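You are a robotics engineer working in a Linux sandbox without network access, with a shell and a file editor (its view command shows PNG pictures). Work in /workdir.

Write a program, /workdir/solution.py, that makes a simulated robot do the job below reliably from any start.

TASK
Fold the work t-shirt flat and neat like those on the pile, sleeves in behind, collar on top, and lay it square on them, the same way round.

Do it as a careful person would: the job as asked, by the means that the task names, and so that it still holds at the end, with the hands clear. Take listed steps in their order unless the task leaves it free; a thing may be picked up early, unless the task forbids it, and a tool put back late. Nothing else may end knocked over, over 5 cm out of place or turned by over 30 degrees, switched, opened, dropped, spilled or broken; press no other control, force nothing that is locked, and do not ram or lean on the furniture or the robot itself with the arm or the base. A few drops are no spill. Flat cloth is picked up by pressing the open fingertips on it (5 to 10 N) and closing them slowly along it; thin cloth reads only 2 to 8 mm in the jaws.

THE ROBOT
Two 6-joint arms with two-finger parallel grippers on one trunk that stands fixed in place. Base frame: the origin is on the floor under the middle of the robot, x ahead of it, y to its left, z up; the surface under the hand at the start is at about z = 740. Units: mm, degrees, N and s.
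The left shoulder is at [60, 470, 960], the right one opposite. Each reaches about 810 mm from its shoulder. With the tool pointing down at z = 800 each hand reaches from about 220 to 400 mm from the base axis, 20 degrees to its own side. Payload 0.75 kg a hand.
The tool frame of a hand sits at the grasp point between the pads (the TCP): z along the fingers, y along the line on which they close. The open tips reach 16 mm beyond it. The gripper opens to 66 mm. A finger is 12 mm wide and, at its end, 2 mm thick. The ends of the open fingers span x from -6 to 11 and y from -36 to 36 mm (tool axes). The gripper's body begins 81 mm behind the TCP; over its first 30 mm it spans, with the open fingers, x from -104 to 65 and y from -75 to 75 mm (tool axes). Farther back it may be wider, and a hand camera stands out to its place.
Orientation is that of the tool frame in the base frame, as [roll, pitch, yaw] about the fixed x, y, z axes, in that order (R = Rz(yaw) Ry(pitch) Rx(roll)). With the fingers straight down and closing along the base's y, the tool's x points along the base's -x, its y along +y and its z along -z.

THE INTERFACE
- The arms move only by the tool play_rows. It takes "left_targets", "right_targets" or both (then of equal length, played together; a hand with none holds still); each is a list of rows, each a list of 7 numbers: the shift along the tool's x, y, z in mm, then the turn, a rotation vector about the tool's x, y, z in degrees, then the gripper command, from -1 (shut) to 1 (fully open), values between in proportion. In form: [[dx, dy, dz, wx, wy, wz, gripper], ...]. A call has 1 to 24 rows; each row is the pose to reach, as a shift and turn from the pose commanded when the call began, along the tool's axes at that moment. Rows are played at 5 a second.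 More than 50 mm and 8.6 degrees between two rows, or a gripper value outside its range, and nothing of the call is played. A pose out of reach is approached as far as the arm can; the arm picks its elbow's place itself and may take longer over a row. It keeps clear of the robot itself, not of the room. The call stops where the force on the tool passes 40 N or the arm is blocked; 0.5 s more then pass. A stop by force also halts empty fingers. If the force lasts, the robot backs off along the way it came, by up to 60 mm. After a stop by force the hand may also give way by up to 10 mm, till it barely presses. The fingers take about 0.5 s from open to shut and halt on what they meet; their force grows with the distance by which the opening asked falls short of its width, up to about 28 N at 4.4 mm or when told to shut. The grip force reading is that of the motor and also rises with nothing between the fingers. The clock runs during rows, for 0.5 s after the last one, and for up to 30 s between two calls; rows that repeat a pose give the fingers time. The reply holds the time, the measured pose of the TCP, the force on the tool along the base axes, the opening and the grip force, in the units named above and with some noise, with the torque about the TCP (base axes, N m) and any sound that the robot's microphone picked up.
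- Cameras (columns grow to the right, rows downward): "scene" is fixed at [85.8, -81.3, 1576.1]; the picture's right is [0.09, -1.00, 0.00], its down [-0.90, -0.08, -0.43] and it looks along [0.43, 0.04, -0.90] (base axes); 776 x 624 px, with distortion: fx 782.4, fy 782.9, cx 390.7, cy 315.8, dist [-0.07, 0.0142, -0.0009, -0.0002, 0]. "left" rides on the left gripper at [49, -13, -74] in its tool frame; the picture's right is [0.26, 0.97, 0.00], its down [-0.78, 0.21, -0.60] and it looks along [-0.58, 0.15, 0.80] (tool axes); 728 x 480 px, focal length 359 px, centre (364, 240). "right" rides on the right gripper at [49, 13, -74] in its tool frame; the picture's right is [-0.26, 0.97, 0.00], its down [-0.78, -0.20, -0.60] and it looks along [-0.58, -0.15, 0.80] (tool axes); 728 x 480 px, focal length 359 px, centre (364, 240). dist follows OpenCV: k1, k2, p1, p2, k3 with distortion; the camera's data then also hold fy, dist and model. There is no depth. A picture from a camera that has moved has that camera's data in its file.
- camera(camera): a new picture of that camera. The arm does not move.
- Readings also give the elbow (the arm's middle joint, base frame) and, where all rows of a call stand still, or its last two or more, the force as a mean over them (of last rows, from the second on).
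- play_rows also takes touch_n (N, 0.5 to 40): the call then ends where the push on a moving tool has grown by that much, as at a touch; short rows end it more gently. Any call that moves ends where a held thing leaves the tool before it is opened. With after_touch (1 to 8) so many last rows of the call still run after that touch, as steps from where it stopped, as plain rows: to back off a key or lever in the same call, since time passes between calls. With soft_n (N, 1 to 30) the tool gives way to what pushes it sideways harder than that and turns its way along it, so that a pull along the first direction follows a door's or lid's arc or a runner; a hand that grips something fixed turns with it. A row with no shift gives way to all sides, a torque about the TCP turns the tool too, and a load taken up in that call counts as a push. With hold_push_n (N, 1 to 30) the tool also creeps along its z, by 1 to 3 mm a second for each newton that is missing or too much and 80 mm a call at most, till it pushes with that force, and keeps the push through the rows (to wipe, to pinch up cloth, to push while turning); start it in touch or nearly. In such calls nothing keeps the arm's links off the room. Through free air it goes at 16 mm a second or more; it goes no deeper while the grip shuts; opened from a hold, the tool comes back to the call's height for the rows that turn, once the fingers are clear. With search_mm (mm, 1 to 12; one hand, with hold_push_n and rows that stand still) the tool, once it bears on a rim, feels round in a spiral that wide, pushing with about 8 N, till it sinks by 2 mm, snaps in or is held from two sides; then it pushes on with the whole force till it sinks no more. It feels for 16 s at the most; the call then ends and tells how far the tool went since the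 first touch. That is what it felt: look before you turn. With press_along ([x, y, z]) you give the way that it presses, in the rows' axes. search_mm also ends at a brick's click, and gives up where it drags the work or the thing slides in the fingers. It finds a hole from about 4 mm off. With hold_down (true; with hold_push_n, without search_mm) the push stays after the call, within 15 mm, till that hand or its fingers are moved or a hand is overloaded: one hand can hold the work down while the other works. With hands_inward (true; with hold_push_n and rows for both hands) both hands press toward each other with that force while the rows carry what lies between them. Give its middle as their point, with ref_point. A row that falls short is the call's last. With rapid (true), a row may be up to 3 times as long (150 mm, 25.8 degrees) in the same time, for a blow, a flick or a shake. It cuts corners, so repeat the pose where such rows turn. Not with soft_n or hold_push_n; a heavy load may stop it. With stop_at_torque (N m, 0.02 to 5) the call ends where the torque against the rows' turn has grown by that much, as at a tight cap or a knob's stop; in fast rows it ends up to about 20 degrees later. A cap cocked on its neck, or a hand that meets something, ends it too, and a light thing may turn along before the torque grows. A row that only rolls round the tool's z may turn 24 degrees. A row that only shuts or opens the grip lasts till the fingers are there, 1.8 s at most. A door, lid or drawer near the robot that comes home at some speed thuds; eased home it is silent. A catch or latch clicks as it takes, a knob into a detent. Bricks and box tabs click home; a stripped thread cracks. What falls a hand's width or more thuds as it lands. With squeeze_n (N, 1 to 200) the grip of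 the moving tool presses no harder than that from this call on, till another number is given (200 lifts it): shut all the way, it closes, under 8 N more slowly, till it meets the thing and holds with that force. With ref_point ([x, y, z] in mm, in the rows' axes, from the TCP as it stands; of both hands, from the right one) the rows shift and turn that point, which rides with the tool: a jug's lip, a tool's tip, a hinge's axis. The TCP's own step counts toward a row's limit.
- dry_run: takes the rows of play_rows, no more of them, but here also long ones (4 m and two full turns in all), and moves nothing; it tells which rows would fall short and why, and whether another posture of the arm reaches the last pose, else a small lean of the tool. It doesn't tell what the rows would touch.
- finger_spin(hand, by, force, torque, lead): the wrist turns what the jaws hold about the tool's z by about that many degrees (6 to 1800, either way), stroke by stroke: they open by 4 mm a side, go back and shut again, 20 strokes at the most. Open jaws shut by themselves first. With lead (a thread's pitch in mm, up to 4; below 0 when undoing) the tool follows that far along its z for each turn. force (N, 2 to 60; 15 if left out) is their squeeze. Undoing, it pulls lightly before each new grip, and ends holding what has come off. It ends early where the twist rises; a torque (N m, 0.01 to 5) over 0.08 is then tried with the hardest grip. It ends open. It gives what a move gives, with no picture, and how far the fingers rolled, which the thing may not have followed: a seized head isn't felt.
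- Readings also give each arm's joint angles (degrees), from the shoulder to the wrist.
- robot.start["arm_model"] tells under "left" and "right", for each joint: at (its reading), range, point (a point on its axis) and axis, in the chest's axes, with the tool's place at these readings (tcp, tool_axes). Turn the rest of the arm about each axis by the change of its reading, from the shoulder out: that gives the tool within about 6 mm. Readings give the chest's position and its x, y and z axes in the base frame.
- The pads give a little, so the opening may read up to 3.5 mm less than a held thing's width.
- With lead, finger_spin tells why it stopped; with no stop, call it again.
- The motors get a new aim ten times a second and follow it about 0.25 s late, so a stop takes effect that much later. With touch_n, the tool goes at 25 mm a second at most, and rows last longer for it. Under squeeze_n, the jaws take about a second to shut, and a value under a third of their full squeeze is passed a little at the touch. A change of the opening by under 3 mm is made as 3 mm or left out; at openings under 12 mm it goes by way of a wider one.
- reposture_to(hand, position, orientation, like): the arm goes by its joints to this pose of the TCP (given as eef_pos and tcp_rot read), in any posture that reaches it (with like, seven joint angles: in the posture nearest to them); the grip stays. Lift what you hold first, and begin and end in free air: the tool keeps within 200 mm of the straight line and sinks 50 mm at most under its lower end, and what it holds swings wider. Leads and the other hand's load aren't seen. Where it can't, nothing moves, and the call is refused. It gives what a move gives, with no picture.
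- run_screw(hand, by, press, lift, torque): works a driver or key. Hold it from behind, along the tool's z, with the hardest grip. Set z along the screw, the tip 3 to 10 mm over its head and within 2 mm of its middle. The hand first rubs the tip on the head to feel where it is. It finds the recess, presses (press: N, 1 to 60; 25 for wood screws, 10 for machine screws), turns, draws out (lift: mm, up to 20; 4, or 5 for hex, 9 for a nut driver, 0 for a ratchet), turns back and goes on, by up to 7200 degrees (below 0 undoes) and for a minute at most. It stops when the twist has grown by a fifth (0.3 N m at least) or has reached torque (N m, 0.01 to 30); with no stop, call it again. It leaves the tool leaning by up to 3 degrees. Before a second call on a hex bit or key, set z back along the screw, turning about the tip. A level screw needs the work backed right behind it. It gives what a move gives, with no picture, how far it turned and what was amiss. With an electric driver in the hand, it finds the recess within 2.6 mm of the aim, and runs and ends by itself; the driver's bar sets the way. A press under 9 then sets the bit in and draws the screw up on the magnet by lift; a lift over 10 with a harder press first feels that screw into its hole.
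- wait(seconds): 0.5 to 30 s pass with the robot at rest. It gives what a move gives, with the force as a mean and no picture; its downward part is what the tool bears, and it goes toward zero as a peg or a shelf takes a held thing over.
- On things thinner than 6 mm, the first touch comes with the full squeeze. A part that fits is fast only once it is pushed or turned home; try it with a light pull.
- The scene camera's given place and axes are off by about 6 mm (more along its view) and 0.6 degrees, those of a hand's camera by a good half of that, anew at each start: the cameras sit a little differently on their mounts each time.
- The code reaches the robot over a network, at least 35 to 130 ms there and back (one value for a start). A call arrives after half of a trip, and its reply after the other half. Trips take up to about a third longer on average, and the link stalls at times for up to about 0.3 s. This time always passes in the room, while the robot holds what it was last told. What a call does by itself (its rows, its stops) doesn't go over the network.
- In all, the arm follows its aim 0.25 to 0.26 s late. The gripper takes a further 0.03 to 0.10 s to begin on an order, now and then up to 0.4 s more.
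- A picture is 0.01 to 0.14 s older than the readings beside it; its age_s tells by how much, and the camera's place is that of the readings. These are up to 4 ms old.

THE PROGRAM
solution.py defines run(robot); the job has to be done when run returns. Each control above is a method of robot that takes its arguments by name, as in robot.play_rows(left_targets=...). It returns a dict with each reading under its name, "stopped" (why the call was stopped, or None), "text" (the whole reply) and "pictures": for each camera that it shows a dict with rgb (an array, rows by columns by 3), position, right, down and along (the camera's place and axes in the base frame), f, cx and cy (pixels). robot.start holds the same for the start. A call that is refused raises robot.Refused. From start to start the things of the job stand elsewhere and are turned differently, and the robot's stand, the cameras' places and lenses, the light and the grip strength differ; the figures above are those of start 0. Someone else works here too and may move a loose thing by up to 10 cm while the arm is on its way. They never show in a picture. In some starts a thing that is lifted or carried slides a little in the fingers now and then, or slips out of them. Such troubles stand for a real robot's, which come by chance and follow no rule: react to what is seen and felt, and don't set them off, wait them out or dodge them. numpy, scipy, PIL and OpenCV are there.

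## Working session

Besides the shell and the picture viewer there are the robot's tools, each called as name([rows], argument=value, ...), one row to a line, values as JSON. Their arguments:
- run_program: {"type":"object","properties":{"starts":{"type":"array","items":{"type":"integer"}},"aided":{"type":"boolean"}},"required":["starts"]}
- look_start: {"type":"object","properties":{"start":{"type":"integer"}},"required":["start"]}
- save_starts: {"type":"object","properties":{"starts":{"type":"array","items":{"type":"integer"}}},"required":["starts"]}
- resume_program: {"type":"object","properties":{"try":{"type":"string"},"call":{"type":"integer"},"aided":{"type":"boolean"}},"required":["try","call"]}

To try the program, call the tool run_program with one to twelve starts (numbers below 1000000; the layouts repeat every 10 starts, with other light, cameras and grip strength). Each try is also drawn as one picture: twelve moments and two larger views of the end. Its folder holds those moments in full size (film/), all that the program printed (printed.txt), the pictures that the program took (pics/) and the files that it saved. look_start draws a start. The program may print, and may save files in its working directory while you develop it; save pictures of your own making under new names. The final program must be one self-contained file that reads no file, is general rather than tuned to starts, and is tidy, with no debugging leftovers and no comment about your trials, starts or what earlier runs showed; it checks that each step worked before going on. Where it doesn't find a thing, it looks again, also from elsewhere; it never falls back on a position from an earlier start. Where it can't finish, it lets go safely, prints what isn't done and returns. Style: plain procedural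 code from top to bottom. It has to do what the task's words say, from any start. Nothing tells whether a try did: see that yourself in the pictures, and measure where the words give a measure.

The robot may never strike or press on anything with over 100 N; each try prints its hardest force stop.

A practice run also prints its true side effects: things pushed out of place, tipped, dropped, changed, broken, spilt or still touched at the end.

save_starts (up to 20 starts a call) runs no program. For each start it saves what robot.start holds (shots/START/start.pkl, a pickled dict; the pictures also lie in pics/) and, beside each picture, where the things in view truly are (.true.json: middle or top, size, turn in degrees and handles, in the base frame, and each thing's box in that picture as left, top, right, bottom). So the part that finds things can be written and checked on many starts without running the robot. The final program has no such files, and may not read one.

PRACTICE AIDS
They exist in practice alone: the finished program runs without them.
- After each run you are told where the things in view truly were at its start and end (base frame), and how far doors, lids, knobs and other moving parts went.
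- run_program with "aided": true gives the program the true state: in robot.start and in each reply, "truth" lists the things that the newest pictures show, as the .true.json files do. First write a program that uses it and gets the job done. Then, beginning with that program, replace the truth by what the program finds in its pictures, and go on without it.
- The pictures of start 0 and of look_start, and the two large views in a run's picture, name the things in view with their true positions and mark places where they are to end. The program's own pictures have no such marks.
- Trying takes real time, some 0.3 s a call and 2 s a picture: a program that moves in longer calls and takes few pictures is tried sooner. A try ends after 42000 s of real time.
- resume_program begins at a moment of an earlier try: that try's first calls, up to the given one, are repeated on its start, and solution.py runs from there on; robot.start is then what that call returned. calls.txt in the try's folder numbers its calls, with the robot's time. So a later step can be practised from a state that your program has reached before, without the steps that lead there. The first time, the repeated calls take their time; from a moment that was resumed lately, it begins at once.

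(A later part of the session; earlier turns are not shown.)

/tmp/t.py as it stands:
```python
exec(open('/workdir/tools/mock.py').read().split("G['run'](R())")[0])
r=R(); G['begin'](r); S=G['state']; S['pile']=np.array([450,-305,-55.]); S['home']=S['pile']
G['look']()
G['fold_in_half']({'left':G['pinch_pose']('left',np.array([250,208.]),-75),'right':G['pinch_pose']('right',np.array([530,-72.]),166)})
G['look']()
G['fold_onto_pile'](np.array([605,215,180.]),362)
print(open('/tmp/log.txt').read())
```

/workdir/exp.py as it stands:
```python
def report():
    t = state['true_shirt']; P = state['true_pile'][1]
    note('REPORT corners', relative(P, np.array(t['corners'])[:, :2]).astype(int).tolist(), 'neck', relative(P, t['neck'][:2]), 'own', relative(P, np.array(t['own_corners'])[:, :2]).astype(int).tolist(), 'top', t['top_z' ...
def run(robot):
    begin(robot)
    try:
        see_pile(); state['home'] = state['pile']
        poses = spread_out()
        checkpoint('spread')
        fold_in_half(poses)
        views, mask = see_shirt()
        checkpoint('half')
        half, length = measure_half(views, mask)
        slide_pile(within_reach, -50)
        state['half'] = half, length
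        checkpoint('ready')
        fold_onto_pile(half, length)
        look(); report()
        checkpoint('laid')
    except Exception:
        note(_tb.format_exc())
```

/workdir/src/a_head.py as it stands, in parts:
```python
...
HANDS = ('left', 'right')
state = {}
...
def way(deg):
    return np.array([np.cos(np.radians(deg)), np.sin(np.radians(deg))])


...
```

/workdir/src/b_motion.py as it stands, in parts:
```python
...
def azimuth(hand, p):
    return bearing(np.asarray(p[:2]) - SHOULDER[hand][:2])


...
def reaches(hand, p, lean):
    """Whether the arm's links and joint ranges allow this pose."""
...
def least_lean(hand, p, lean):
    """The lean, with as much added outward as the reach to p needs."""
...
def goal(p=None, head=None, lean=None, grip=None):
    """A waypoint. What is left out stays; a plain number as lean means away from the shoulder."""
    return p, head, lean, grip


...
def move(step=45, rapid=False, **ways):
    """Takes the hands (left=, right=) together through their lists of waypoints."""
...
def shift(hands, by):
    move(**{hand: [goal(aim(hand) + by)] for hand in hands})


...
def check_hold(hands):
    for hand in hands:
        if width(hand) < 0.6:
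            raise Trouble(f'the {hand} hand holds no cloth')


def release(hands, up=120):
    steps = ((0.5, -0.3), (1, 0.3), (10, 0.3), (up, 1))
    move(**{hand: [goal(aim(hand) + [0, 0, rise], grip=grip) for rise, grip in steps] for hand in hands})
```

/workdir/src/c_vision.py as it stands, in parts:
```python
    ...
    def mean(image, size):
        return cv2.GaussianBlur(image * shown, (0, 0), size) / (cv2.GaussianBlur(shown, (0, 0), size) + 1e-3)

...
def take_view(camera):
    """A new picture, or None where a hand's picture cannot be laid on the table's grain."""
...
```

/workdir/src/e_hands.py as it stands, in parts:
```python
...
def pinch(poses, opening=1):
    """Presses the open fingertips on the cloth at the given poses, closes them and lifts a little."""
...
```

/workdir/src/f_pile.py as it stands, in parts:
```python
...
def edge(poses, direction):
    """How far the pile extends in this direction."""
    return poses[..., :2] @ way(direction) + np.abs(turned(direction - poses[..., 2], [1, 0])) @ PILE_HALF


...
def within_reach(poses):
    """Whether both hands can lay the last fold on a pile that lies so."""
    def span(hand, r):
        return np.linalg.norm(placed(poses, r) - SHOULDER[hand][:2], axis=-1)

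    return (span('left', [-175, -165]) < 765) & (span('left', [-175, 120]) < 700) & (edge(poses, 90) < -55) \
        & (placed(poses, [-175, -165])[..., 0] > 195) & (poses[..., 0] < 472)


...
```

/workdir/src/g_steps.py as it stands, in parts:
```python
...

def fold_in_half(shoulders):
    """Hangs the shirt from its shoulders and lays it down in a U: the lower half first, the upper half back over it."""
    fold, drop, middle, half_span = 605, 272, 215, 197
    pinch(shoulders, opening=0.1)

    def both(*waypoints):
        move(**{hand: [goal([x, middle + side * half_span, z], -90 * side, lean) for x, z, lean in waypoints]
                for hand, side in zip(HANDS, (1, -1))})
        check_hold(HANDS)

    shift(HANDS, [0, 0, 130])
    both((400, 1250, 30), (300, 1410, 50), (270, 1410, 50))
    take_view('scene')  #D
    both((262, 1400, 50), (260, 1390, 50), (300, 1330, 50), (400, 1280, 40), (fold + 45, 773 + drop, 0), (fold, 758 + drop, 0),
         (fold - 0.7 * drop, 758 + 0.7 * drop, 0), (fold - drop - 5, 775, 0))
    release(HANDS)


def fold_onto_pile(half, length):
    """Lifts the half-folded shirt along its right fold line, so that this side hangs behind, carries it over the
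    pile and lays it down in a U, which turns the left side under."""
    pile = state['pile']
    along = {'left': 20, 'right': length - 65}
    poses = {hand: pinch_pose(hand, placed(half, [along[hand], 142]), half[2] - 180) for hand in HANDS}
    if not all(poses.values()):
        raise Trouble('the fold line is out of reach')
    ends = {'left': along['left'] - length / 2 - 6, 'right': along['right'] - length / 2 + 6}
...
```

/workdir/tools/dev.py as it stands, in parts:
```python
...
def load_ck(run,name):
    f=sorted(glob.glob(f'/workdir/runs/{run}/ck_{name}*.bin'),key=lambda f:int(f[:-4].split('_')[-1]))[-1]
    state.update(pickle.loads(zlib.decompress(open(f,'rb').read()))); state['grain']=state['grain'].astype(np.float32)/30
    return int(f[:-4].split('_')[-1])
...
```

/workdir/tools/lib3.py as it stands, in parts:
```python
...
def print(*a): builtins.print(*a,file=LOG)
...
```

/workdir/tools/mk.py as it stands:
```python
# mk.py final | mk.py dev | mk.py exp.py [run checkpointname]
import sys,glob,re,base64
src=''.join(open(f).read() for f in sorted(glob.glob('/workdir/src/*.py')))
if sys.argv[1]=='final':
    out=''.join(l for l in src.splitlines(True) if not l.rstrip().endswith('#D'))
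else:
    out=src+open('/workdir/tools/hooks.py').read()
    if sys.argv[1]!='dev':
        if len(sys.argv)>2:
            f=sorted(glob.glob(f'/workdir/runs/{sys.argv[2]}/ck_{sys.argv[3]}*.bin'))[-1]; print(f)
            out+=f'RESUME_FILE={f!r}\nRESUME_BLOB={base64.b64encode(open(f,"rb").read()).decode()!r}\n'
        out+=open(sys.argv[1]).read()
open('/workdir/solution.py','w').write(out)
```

```bash
cd /workdir && cat > /tmp/u.py <<'E'
exec(open('/workdir/tools/dev.py').read())
for h,y in (('left',412),('right',18)):
  for x,z in ((400,1250),(300,1410),(270,1410),(260,1390),(300,1330),(400,1280),(480,1200),(560,1130),(650,1045),(605,1030),(415,948),(328,775)):
    p=np.array([x,y,z],float); o=way(azimuth(h,p)); ok=[l for l in range(-40,125,2) if reaches(h,p,l*o)]
    print(h,x,z,(ok[0],ok[-1]) if ok else None)
E
python3 /tmp/u.py; cat runs/025_start0/log.txt | head -12 | cut -c1-120
```

```text
left 400 1250 (12, 124)
left 300 1410 (48, 124)
left 270 1410 (46, 52)
left 260 1390 (40, 46)
left 300 1330 (26, 124)
left 400 1280 (18, 124)
left 480 1200 (8, 124)
left 560 1130 (10, 124)
left 650 1045 (20, 124)
left 605 1030 (6, 124)
left 415 948 (-40, 110)
left 328 775 (-40, 38)
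right 400 1250 (54, 124)
right 300 1410 (80, 124)
right 270 1410 (78, 124)
right 260 1390 (72, 124)
right 300 1330 (62, 124)
right 400 1280 (60, 124)
right 480 1200 (56, 124)
right 560 1130 (58, 124)
right 650 1045 (72, 118)
right 605 1030 (56, 124)
right 415 948 (12, 124)
right 328 775 (-10, 104)
#19 t80.5 l cmd [ 612.  340. 1046.] err [ 1.4 -2.  -1.8] rot [-1.2  0.7 -0.2] F [-11.1, 2.1, -4.9] w 4.1 27.8 j [13, 40,
#19 t80.5 r cmd [ 612.  -55. 1046.] err [ 2.6  1.1 -7.4] rot [-0.2  0.3 -0.1] F [2.9, 0.9, -0.1] w 2.2 21.1 j [37, 45, 0
#20 t83.3 l cmd [305. 340. 775.] err [ 2.6 -3.1  4.7] rot [-1.2 -0.5  0. ] F [1.1, 0.7, 1.5] w 3.9 28.2 j [28, 13, 0, 13
#20 t83.3 r cmd [305. -55. 775.] err [4.1 4.  4.9] rot [ 0.3 -0.4  0.2] F [-0.1, 0.9, 0.6] w 2.2 21.0 j [59, 40, 0, 84, 
#21 t85.3 l cmd [305. 340. 895.] err [-3.7  2.2 -4.9] rot [-0.6  0.8  0.2] F [0.3, -0.2, -2.5] w 65.8 0.1 j [27, -6, 0, 
#21 t85.3 r cmd [305. -55. 895.] err [  0.9  -2.4 -11.9] rot [-1.4  0.5  0.1] F [0.4, -0.9, -2.5] w 65.9 0.0 j [59, 31, 
#22 t88.7 l cmd [ 300.  560. 1100.] err [-4.8  0.2 -7.1] rot [-1.6  0.1 -0.5] F [-2.7, -1.9, -3.9] w 65.8 0.0 j [-22, -2
#22 t88.7 r cmd [ 350. -450. 1000.] err [-3.4  3.  -6.4] rot [0.7 1.1 0.5] F [-0.7, 0.1, -2.2] w 65.9 0.0 j [4, -11, 0, 
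call 23 picture scene
TRUTH scene [[274, 1, 741], [371, 363, 741], [362, 341, 756], [337, -61, 744]] [230, 152, 742] 0.47 778.0 [[571, -31], [
```

```bash
cd /workdir && python3 - <<'E'
p='src/g_steps.py'; s=open(p).read()
a=s.index('def fold_in_half'); b=s.index('def fold_onto_pile')
s=s[:a]+'''def fold_in_half(shoulders):
    """Hangs the shirt from its shoulders and lays it down in a U: the lower half first, the upper half back over it."""
    fold, drop, y_left, y_right = 605, 272, 402, 8

    def both(*waypoints):
        leans = [least_lean('right', np.array([x, y_right, z]), np.zeros(2)) for x, z in waypoints]
        move(left=[goal([x, y_left, z], -90, lean * [1, -1]) for (x, z), lean in zip(waypoints, leans)],
             right=[goal([x, y_right, z], 90, lean) for (x, z), lean in zip(waypoints, leans)])
        check_hold(HANDS)

    pinch(shoulders, opening=0.1)
    shift(HANDS, [0, 0, 130])
    both((400, 1200), (330, 1380), (270, 1405))
    take_view('scene')  #D
    both((262, 1400), (260, 1390), (300, 1330), (400, 1280), (fold + 40, 773 + drop), (fold, 758 + drop),
         (fold - 0.7 * drop, 758 + 0.7 * drop), (fold - drop - 5, 775))
    release(HANDS)


'''+s[b:]
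open(p,'w').write(s)
p='src/f_pile.py'; s=open(p).read()
s=s.replace("(span('left', [-175, 120]) < 700) & (edge(poses, 90) < -55)","(span('left', [-175, 120]) < 722) & (edge(poses, 90) < -62)")
open(p,'w').write(s)
E
python3 tools/mk.py exp.py; python3 /tmp/t.py 041_start0 | cut -c1-60
```

```text
 #1 t2.9 l [ 380  260 1320  135   33  -22] err [0 0 0] F [0 
 #1 t2.9 r [ 400 -420 1330 -160   38    6] err [0 0 0] F [0 
 #2 picture scene
 #3 picture left
 #4 picture right
 #5 t7.4 l [251 204 955 -69  -5  14] err [0 0 0] F [0 0 0] w
 #5 t7.4 r [526 -71 955 166  19   0] err [0 0 0] F [0 0 0] w
 #6 t8.7 l [251 204 905 -69  -5  14] err [0 0 0] F [0 0 0] w
 #6 t8.7 r [526 -71 905 166  16  -2] err [0 0 0] F [0 0 0] w
 #7 t10.0 l [251 204 790 -69  -5  14] err [0 0 0] F [0 0 0] 
 #7 t10.0 r [526 -71 790 166  15  -4] err [0 0 0] F [0 0 0] 
 #8 t11.1 l [251 204 755 -69  -5  14] err [0 0 1] F [0 0 0] 
 #8 t11.1 r [526 -71 755 166  15  -4] err [0 0 1] F [0 0 0] 
 #9 t11.8 l [251 204 753 -69  -5  14] err [0 0 3] F [0 0 0] 
 #9 t11.8 r [526 -71 746 166  15  -4] err [ 0  0 10] F [0 0 
 #10 t12.5 l [251 204 750 -69  -5  14] err [0 0 6] F [0 0 0]
 #10 t12.5 r [526 -71 737 166  15  -4] err [ 0  0 19] F [0 0
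 #11 t13.2 l [251 204 747 -69  -5  14] err [0 0 9] F [0 0 0]
 #11 t13.2 r [526 -71 728 166  15  -4] err [ 0  0 28] F [0 0
 #12 t13.9 l [251 204 744 -69  -5  14] err [ 0  0 12] F [0 0
 #13 t14.6 l [251 204 741 -69  -5  14] err [ 0  0 15] F [0 0
 #14 t15.3 l [251 204 738 -69  -5  14] err [ 0  0 18] F [0 0
 #15 t16.0 l [251 204 735 -69  -5  14] err [ 0  0 21] F [0 0
pinch left miss [ 0.  -0.   0.5]
pinch right miss [0.  0.  0.5]
 #16 t18.3 l [252 203 735 -69  -5  14] err [ 0  0 21] F [0 0
 #16 t18.3 r [525 -71 728 166  15  -4] err [ 0  0 28] F [0 0
 #17 t19.0 l [252 203 780 -69  -5  14] err [0 0 0] F [0 0 0]
 #17 t19.0 r [525 -71 773 166  15  -4] err [0 0 0] F [0 0 0]
 #18 t20.1 l [252 203 910 -69  -5  14] err [0 0 0] F [0 0 0]
 #18 t20.1 r [525 -71 903 166  15  -3] err [0 0 0] F [0 0 0]
 #19 t24.4 l [ 270  402 1405  -90   30  -69] err [0 0 0] F [
 #19 t24.4 r [ 270    8 1405   90   30   69] err [0 0 0] F [
 #20 picture scene
 #21 t29.7 l [397 402 914 -90   4  -6] err [0 0 0] F [0 0 0]
 #21 t29.7 r [397   8 914  90   4   6] err [0 0 0] F [0 0 0]
 #22 t31.0 l [328 402 775 -90   0   0] err [0 0 0] F [0 0 0]
 #22 t31.0 r [328   8 775  90   0   0] err [0 0 0] F [0 0 0]
 #23 t32.7 l [328 402 895 -90   0   0] err [0 0 0] F [0 0 0]
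 #23 t32.7 r [328   8 895  90   0   0] err [0 0 0] F [0 0 0]
 #24 t36.6 l [ 380  260 1320  135   33  -22] err [0 0 0] F [
 #24 t36.6 r [ 400 -420 1330 -160   38    6] err [0 0 0] F [
 #25 picture scene
 #26 picture left
 #27 picture right
 #28 t40.9 l [ 449 -102  960  115   20  -30] err [0 0 0] F [
 #28 t40.9 r [ 615 -338  960  125    3    1] err [0 0 0] F [
 #29 t43.0 l [ 480  200 1050    0    0    0] err [0 0 0] F [
 #29 t43.0 r [ 400 -250 1050   30    0    0] err [0 0 0] F [
 #30 t44.5 l [578  73 954  -3  29  -3] err [0 0 0] F [0 0 0]
 #30 t44.5 r [305  73 956   0  11   5] err [0 0 0] F [0 0 0]
 #31 t45.8 l [578  73 904  -3  27  -1] err [0 0 0] F [0 0 0]
 #31 t45.8 r [305  73 906   0  10   2] err [0 0 0] F [0 0 0]
 #32 t47.1 l [578  73 789  -3  27  -1] err [0 0 0] F [0 0 0]
 #32 t47.1 r [305  73 791   0   9   0] err [0 0 0] F [0 0 0]
 #33 t48.2 l [578  73 754  -3  27  -1] err [0 0 2] F [0 0 0]
 #33 t48.2 r [305  73 756   0   9   0] err [0 0 0] F [0 0 0]
 #34 t48.9 l [578  73 745  -3  27  -1] err [ 0  0 11] F [0 0
 #34 t48.9 r [305  73 747   0   9   0] err [0 0 9] F [0 0 0]
 #35 t49.6 l [578  73 736  -3  27  -1] err [ 0  0 20] F [0 0
 #35 t49.6 r [305  73 738   0   9   0] err [ 0  0 18] F [0 0
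 #36 t50.3 l [578  73 727  -3  27  -1] err [ 0  0 29] F [0 0
 #36 t50.3 r [305  73 729   0   9   0] err [ 0  0 27] F [0 0
pinch left miss [ 0.  -0.   1.7]
pinch right miss [0.  0.  0.2]
 #37 t52.6 l [579  73 727  -3  28  -2] err [ 0  0 29] F [0 0
 #37 t52.6 r [307  73 729   0   9   0] err [ 0  0 27] F [0 0
 #38 t53.3 l [579  73 772  -3  28  -2] err [0 0 0] F [0 0 0]
 #38 t53.3 r [307  73 774   0   9   0] err [0 0 0] F [0 0 0]
widths 4 4
 #39 t54.0 l [579  73 802  -3  28  -2] err [0 0 0] F [0 0 0]
 #39 t54.0 r [307  73 804   0   9   0] err [0 0 0] F [0 0 0]
 #40 t58.9 l [ 500   94 1300   90   46  -40] err [0 0 0] F [
 #40 t58.9 r [ 500 -194 1300   90   42   27] err [0 0 0] F [
 #41 t61.0 l [ 412 -128 1294  111   46  -78] err [0 0 0] F [
 #41 t61.0 r [ 577 -365 1294  125   49   10] err [0 0 0] F [
CHECKPOINT hang 41
 #42 picture scene
 #43 t63.9 l [ 230 -255 1057   94   15  -62] err [0 0 0] F [
 #43 t63.9 r [ 395 -492 1057  125    0    0] err [0 0 0] F [
 #44 t67.2 l [ 449 -102  808  115   16  -24] err [0 0 0] F [
 #44 t67.2 r [ 615 -338  808  125    0    0] err [0 0 0] F [
 #45 t68.9 l [ 449 -102  928  115   19  -28] err [0 0 0] F [
 #45 t68.9 r [ 615 -338  928  125    0    0] err [0 0 0] F [
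```

run_program(starts=[30,31,32,33,34,35,36,37,38,39], aided=true)

```text
start 30: the program ran to its end; ended at 227 s after 133 calls; force stops 0; side effects: ts pile was pushed out of place; ts tee is still touched; picture: runs/045_start30/film.png
truly, at the start (base frame, mm): work t-shirt middle [479.0, -78.0, 782.0], its own corners (two of the hem, then the upper outer ends) [[448.0, -23.0, 742.0], [388.0, -80.0, 741.0], [519.0, -138.0, 741.0], [373.0, 32.0, 741.0]], the middle of its top edge [506.0, -73.0, 748.0], 13% lying open; folded work shirt middle [501.0, -427.0, 769.0], turned -69.0 degrees
truly, at the end (base frame, mm): work t-shirt middle [508.0, -54.0, 1106.0], its own corners (two of the hem, then the upper outer ends) [[512.0, -220.0, 1273.0], [560.0, -117.0, 843.0], [491.0, -113.0, 821.0], [549.0, -53.0, 1131.0]], the middle of its top edge [510.0, -206.0, 1169.0], 9% lying open

start 31: the program ran to its end; ended at 137 s after 76 calls; force stops 0; side effects: ts pile was pushed out of place; picture: runs/045_start31/film.png
truly, at the start (base frame, mm): work t-shirt middle [374.0, 172.0, 782.0], its own corners (two of the hem, then the upper outer ends) [[331.0, 218.0, 742.0], [286.0, 149.0, 741.0], [427.0, 123.0, 741.0], [245.0, 254.0, 741.0]], the middle of its top edge [399.0, 183.0, 748.0], 13% lying open; folded work shirt middle [399.0, -268.0, 769.0], turned -80.0 degrees; folded work shirt middle [404.0, -267.0, 749.0], turned -83.0 degrees
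truly, at the end (base frame, mm): work t-shirt middle [426.0, 202.0, 751.0], its own corners (two of the hem, then the upper outer ends) [[312.0, 7.0, 750.0], [302.0, 416.0, 742.0], [406.0, 492.0, 741.0], [397.0, -67.0, 741.0]], the middle of its top edge [299.0, 195.0, 749.0], 44% lying open

start 32: the program ran to its end; ended at 139 s after 77 calls; force stops 0; side effects: none; picture: runs/045_start32/film.png
truly, at the start (base frame, mm): work t-shirt middle [353.0, 138.0, 782.0], its own corners (two of the hem, then the upper outer ends) [[338.0, 199.0, 742.0], [265.0, 161.0, 741.0], [375.0, 69.0, 741.0], [280.0, 273.0, 741.0]], the middle of its top edge [380.0, 136.0, 748.0], 13% lying open; folded work shirt middle [399.0, -308.0, 769.0], turned -74.0 degrees; folded work shirt middle [404.0, -314.0, 749.0], turned -76.0 degrees
truly, at the end (base frame, mm): work t-shirt middle [442.0, 205.0, 751.0], its own corners (two of the hem, then the upper outer ends) [[275.0, 17.0, 742.0], [287.0, 433.0, 742.0], [440.0, 441.0, 743.0], [381.0, -55.0, 741.0]], the middle of its top edge [315.0, 205.0, 756.0], 44% lying open

start 33: the program ran to its end; ended at 191 s after 104 calls; force stops 0; side effects: ts pile was pushed out of place; picture: runs/045_start33/film.png
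truly, at the start (base frame, mm): work t-shirt middle [439.0, -140.0, 782.0], its own corners (two of the hem, then the upper outer ends) [[433.0, -77.0, 742.0], [355.0, -103.0, 741.0], [450.0, -211.0, 741.0], [388.0, 5.0, 741.0]], the middle of its top edge [466.0, -146.0, 748.0], 13% lying open; folded work shirt middle [491.0, -438.0, 769.0], turned -102.0 degrees; folded work shirt middle [493.0, -444.0, 749.0], turned -105.0 degrees
truly, at the end (base frame, mm): work t-shirt middle [434.0, 213.0, 749.0], its own corners (two of the hem, then the upper outer ends) [[340.0, 37.0, 742.0], [286.0, 456.0, 745.0], [440.0, 478.0, 743.0], [398.0, -44.0, 741.0]], the middle of its top edge [289.0, 195.0, 752.0], 46% lying open; folded work shirt middle [464.0, -303.0, 769.0], turned -150.0 degrees; folded work shirt middle [455.0, -313.0, 749.0], turned -151.0 degrees

start 34: the program ran to its end; ended at 181 s after 98 calls; force stops 0; side effects: ts pile was pushed out of place; picture: runs/045_start34/film.png
truly, at the start (base frame, mm): work t-shirt middle [444.0, 129.0, 782.0], its own corners (two of the hem, then the upper outer ends) [[434.0, 192.0, 742.0], [358.0, 159.0, 741.0], [460.0, 59.0, 741.0], [382.0, 270.0, 741.0]], the middle of its top edge [471.0, 125.0, 748.0], 13% lying open; folded work shirt middle [452.0, -245.0, 769.0], turned -80.0 degrees; folded work shirt middle [457.0, -244.0, 749.0], turned -82.0 degrees
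truly, at the end (base frame, mm): work t-shirt middle [495.0, 128.0, 757.0], its own corners (two of the hem, then the upper outer ends) [[361.0, 266.0, 770.0], [525.0, 376.0, 774.0], [413.0, 168.0, 741.0], [590.0, -125.0, 741.0]], the middle of its top edge [496.0, -79.0, 742.0], 35% lying open; folded work shirt middle [459.0, -353.0, 769.0], turned -88.0 degrees; folded work shirt middle [465.0, -350.0, 749.0], turned -89.0 degrees

start 35: the program ran to its end; ended at 115 s after 67 calls; force stops 0; side effects: none; picture: runs/045_start35/film.png
truly, at the start (base frame, mm): work t-shirt middle [418.0, -7.0, 782.0], its own corners (two of the hem, then the upper outer ends) [[408.0, 56.0, 742.0], [332.0, 23.0, 741.0], [435.0, -77.0, 741.0], [355.0, 133.0, 741.0]], the middle of its top edge [445.0, -11.0, 748.0], 13% lying open; folded work shirt middle [386.0, -465.0, 769.0], turned -87.0 degrees
truly, at the end (base frame, mm): work t-shirt middle [438.0, 202.0, 750.0], its own corners (two of the hem, then the upper outer ends) [[284.0, -38.0, 742.0], [285.0, 405.0, 742.0], [417.0, 483.0, 741.0], [376.0, -54.0, 742.0]], the middle of its top edge [324.0, 223.0, 746.0], 45% lying open

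start 36: the program ran to its end; ended at 121 s after 68 calls; force stops 0; side effects: none; picture: runs/045_start36/film.png
truly, at the start (base frame, mm): work t-shirt middle [414.0, -26.0, 782.0], its own corners (two of the hem, then the upper outer ends) [[418.0, 37.0, 742.0], [336.0, 22.0, 741.0], [415.0, -99.0, 741.0], [384.0, 124.0, 741.0]], the middle of its top edge [440.0, -36.0, 746.0], 13% lying open; folded work shirt middle [403.0, -433.0, 769.0], turned -98.0 degrees; folded work shirt middle [407.0, -444.0, 749.0], turned -101.0 degrees
truly, at the end (base frame, mm): work t-shirt middle [439.0, 219.0, 751.0], its own corners (two of the hem, then the upper outer ends) [[318.0, 62.0, 741.0], [285.0, 429.0, 742.0], [427.0, 473.0, 753.0], [419.0, -13.0, 745.0]], the middle of its top edge [289.0, 205.0, 759.0], 45% lying open

start 37: the program ran to its end; ended at 202 s after 111 calls; force stops 0; side effects: ts pile was pushed out of place; picture: runs/045_start37/film.png
truly, at the start (base frame, mm): work t-shirt middle [376.0, 81.0, 782.0], its own corners (two of the hem, then the upper outer ends) [[364.0, 143.0, 742.0], [289.0, 108.0, 741.0], [395.0, 12.0, 741.0], [310.0, 220.0, 741.0]], the middle of its top edge [404.0, 78.0, 748.0], 13% lying open; folded work shirt middle [405.0, -367.0, 769.0], turned -103.0 degrees; folded work shirt middle [407.0, -373.0, 749.0], turned -105.0 degrees
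truly, at the end (base frame, mm): work t-shirt middle [438.0, 199.0, 750.0], its own corners (two of the hem, then the upper outer ends) [[295.0, 7.0, 742.0], [296.0, 428.0, 745.0], [386.0, 408.0, 752.0], [371.0, -58.0, 741.0]], the middle of its top edge [290.0, 198.0, 758.0], 44% lying open; folded work shirt middle [454.0, -305.0, 769.0], turned -152.0 degrees; folded work shirt middle [441.0, -308.0, 749.0], turned -146.0 degrees

start 38: the program ran to its end; ended at 132 s after 78 calls; force stops 0; side effects: none; picture: runs/045_start38/film.png
truly, at the start (base frame, mm): work t-shirt middle [394.0, -4.0, 782.0], its own corners (two of the hem, then the upper outer ends) [[388.0, 59.0, 742.0], [310.0, 31.0, 741.0], [407.0, -75.0, 741.0], [340.0, 140.0, 741.0]], the middle of its top edge [421.0, -9.0, 748.0], 13% lying open
truly, at the end (base frame, mm): work t-shirt middle [493.0, 172.0, 754.0], its own corners (two of the hem, then the upper outer ends) [[317.0, 277.0, 741.0], [501.0, 367.0, 775.0], [269.0, 291.0, 743.0], [653.0, -154.0, 751.0]], the middle of its top edge [434.0, -40.0, 742.0], 43% lying open; red wash basin middle [690.0, 620.0, 780.0], turned -84.0 degrees; folded work shirt middle [411.0, -416.0, 769.0], turned -78.0 degrees; folded work shirt middle [416.0, -417.0, 749.0], turned -81.0 degrees

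start 39: the program ran to its end; ended at 154 s after 86 calls; force stops 0; side effects: none; picture: runs/045_start39/film.png
truly, at the start (base frame, mm): work t-shirt middle [478.0, 14.0, 782.0], its own corners (two of the hem, then the upper outer ends) [[463.0, 75.0, 742.0], [390.0, 38.0, 741.0], [499.0, -55.0, 741.0], [406.0, 150.0, 741.0]], the middle of its top edge [505.0, 12.0, 748.0], 13% lying open; folded work shirt middle [455.0, -424.0, 769.0], turned -100.0 degrees; folded work shirt middle [458.0, -433.0, 749.0], turned -103.0 degrees
truly, at the end (base frame, mm): work t-shirt middle [429.0, 209.0, 751.0], its own corners (two of the hem, then the upper outer ends) [[292.0, 22.0, 741.0], [285.0, 463.0, 754.0], [439.0, 468.0, 741.0], [407.0, -80.0, 748.0]], the middle of its top edge [291.0, 198.0, 754.0], 46% lying open
```

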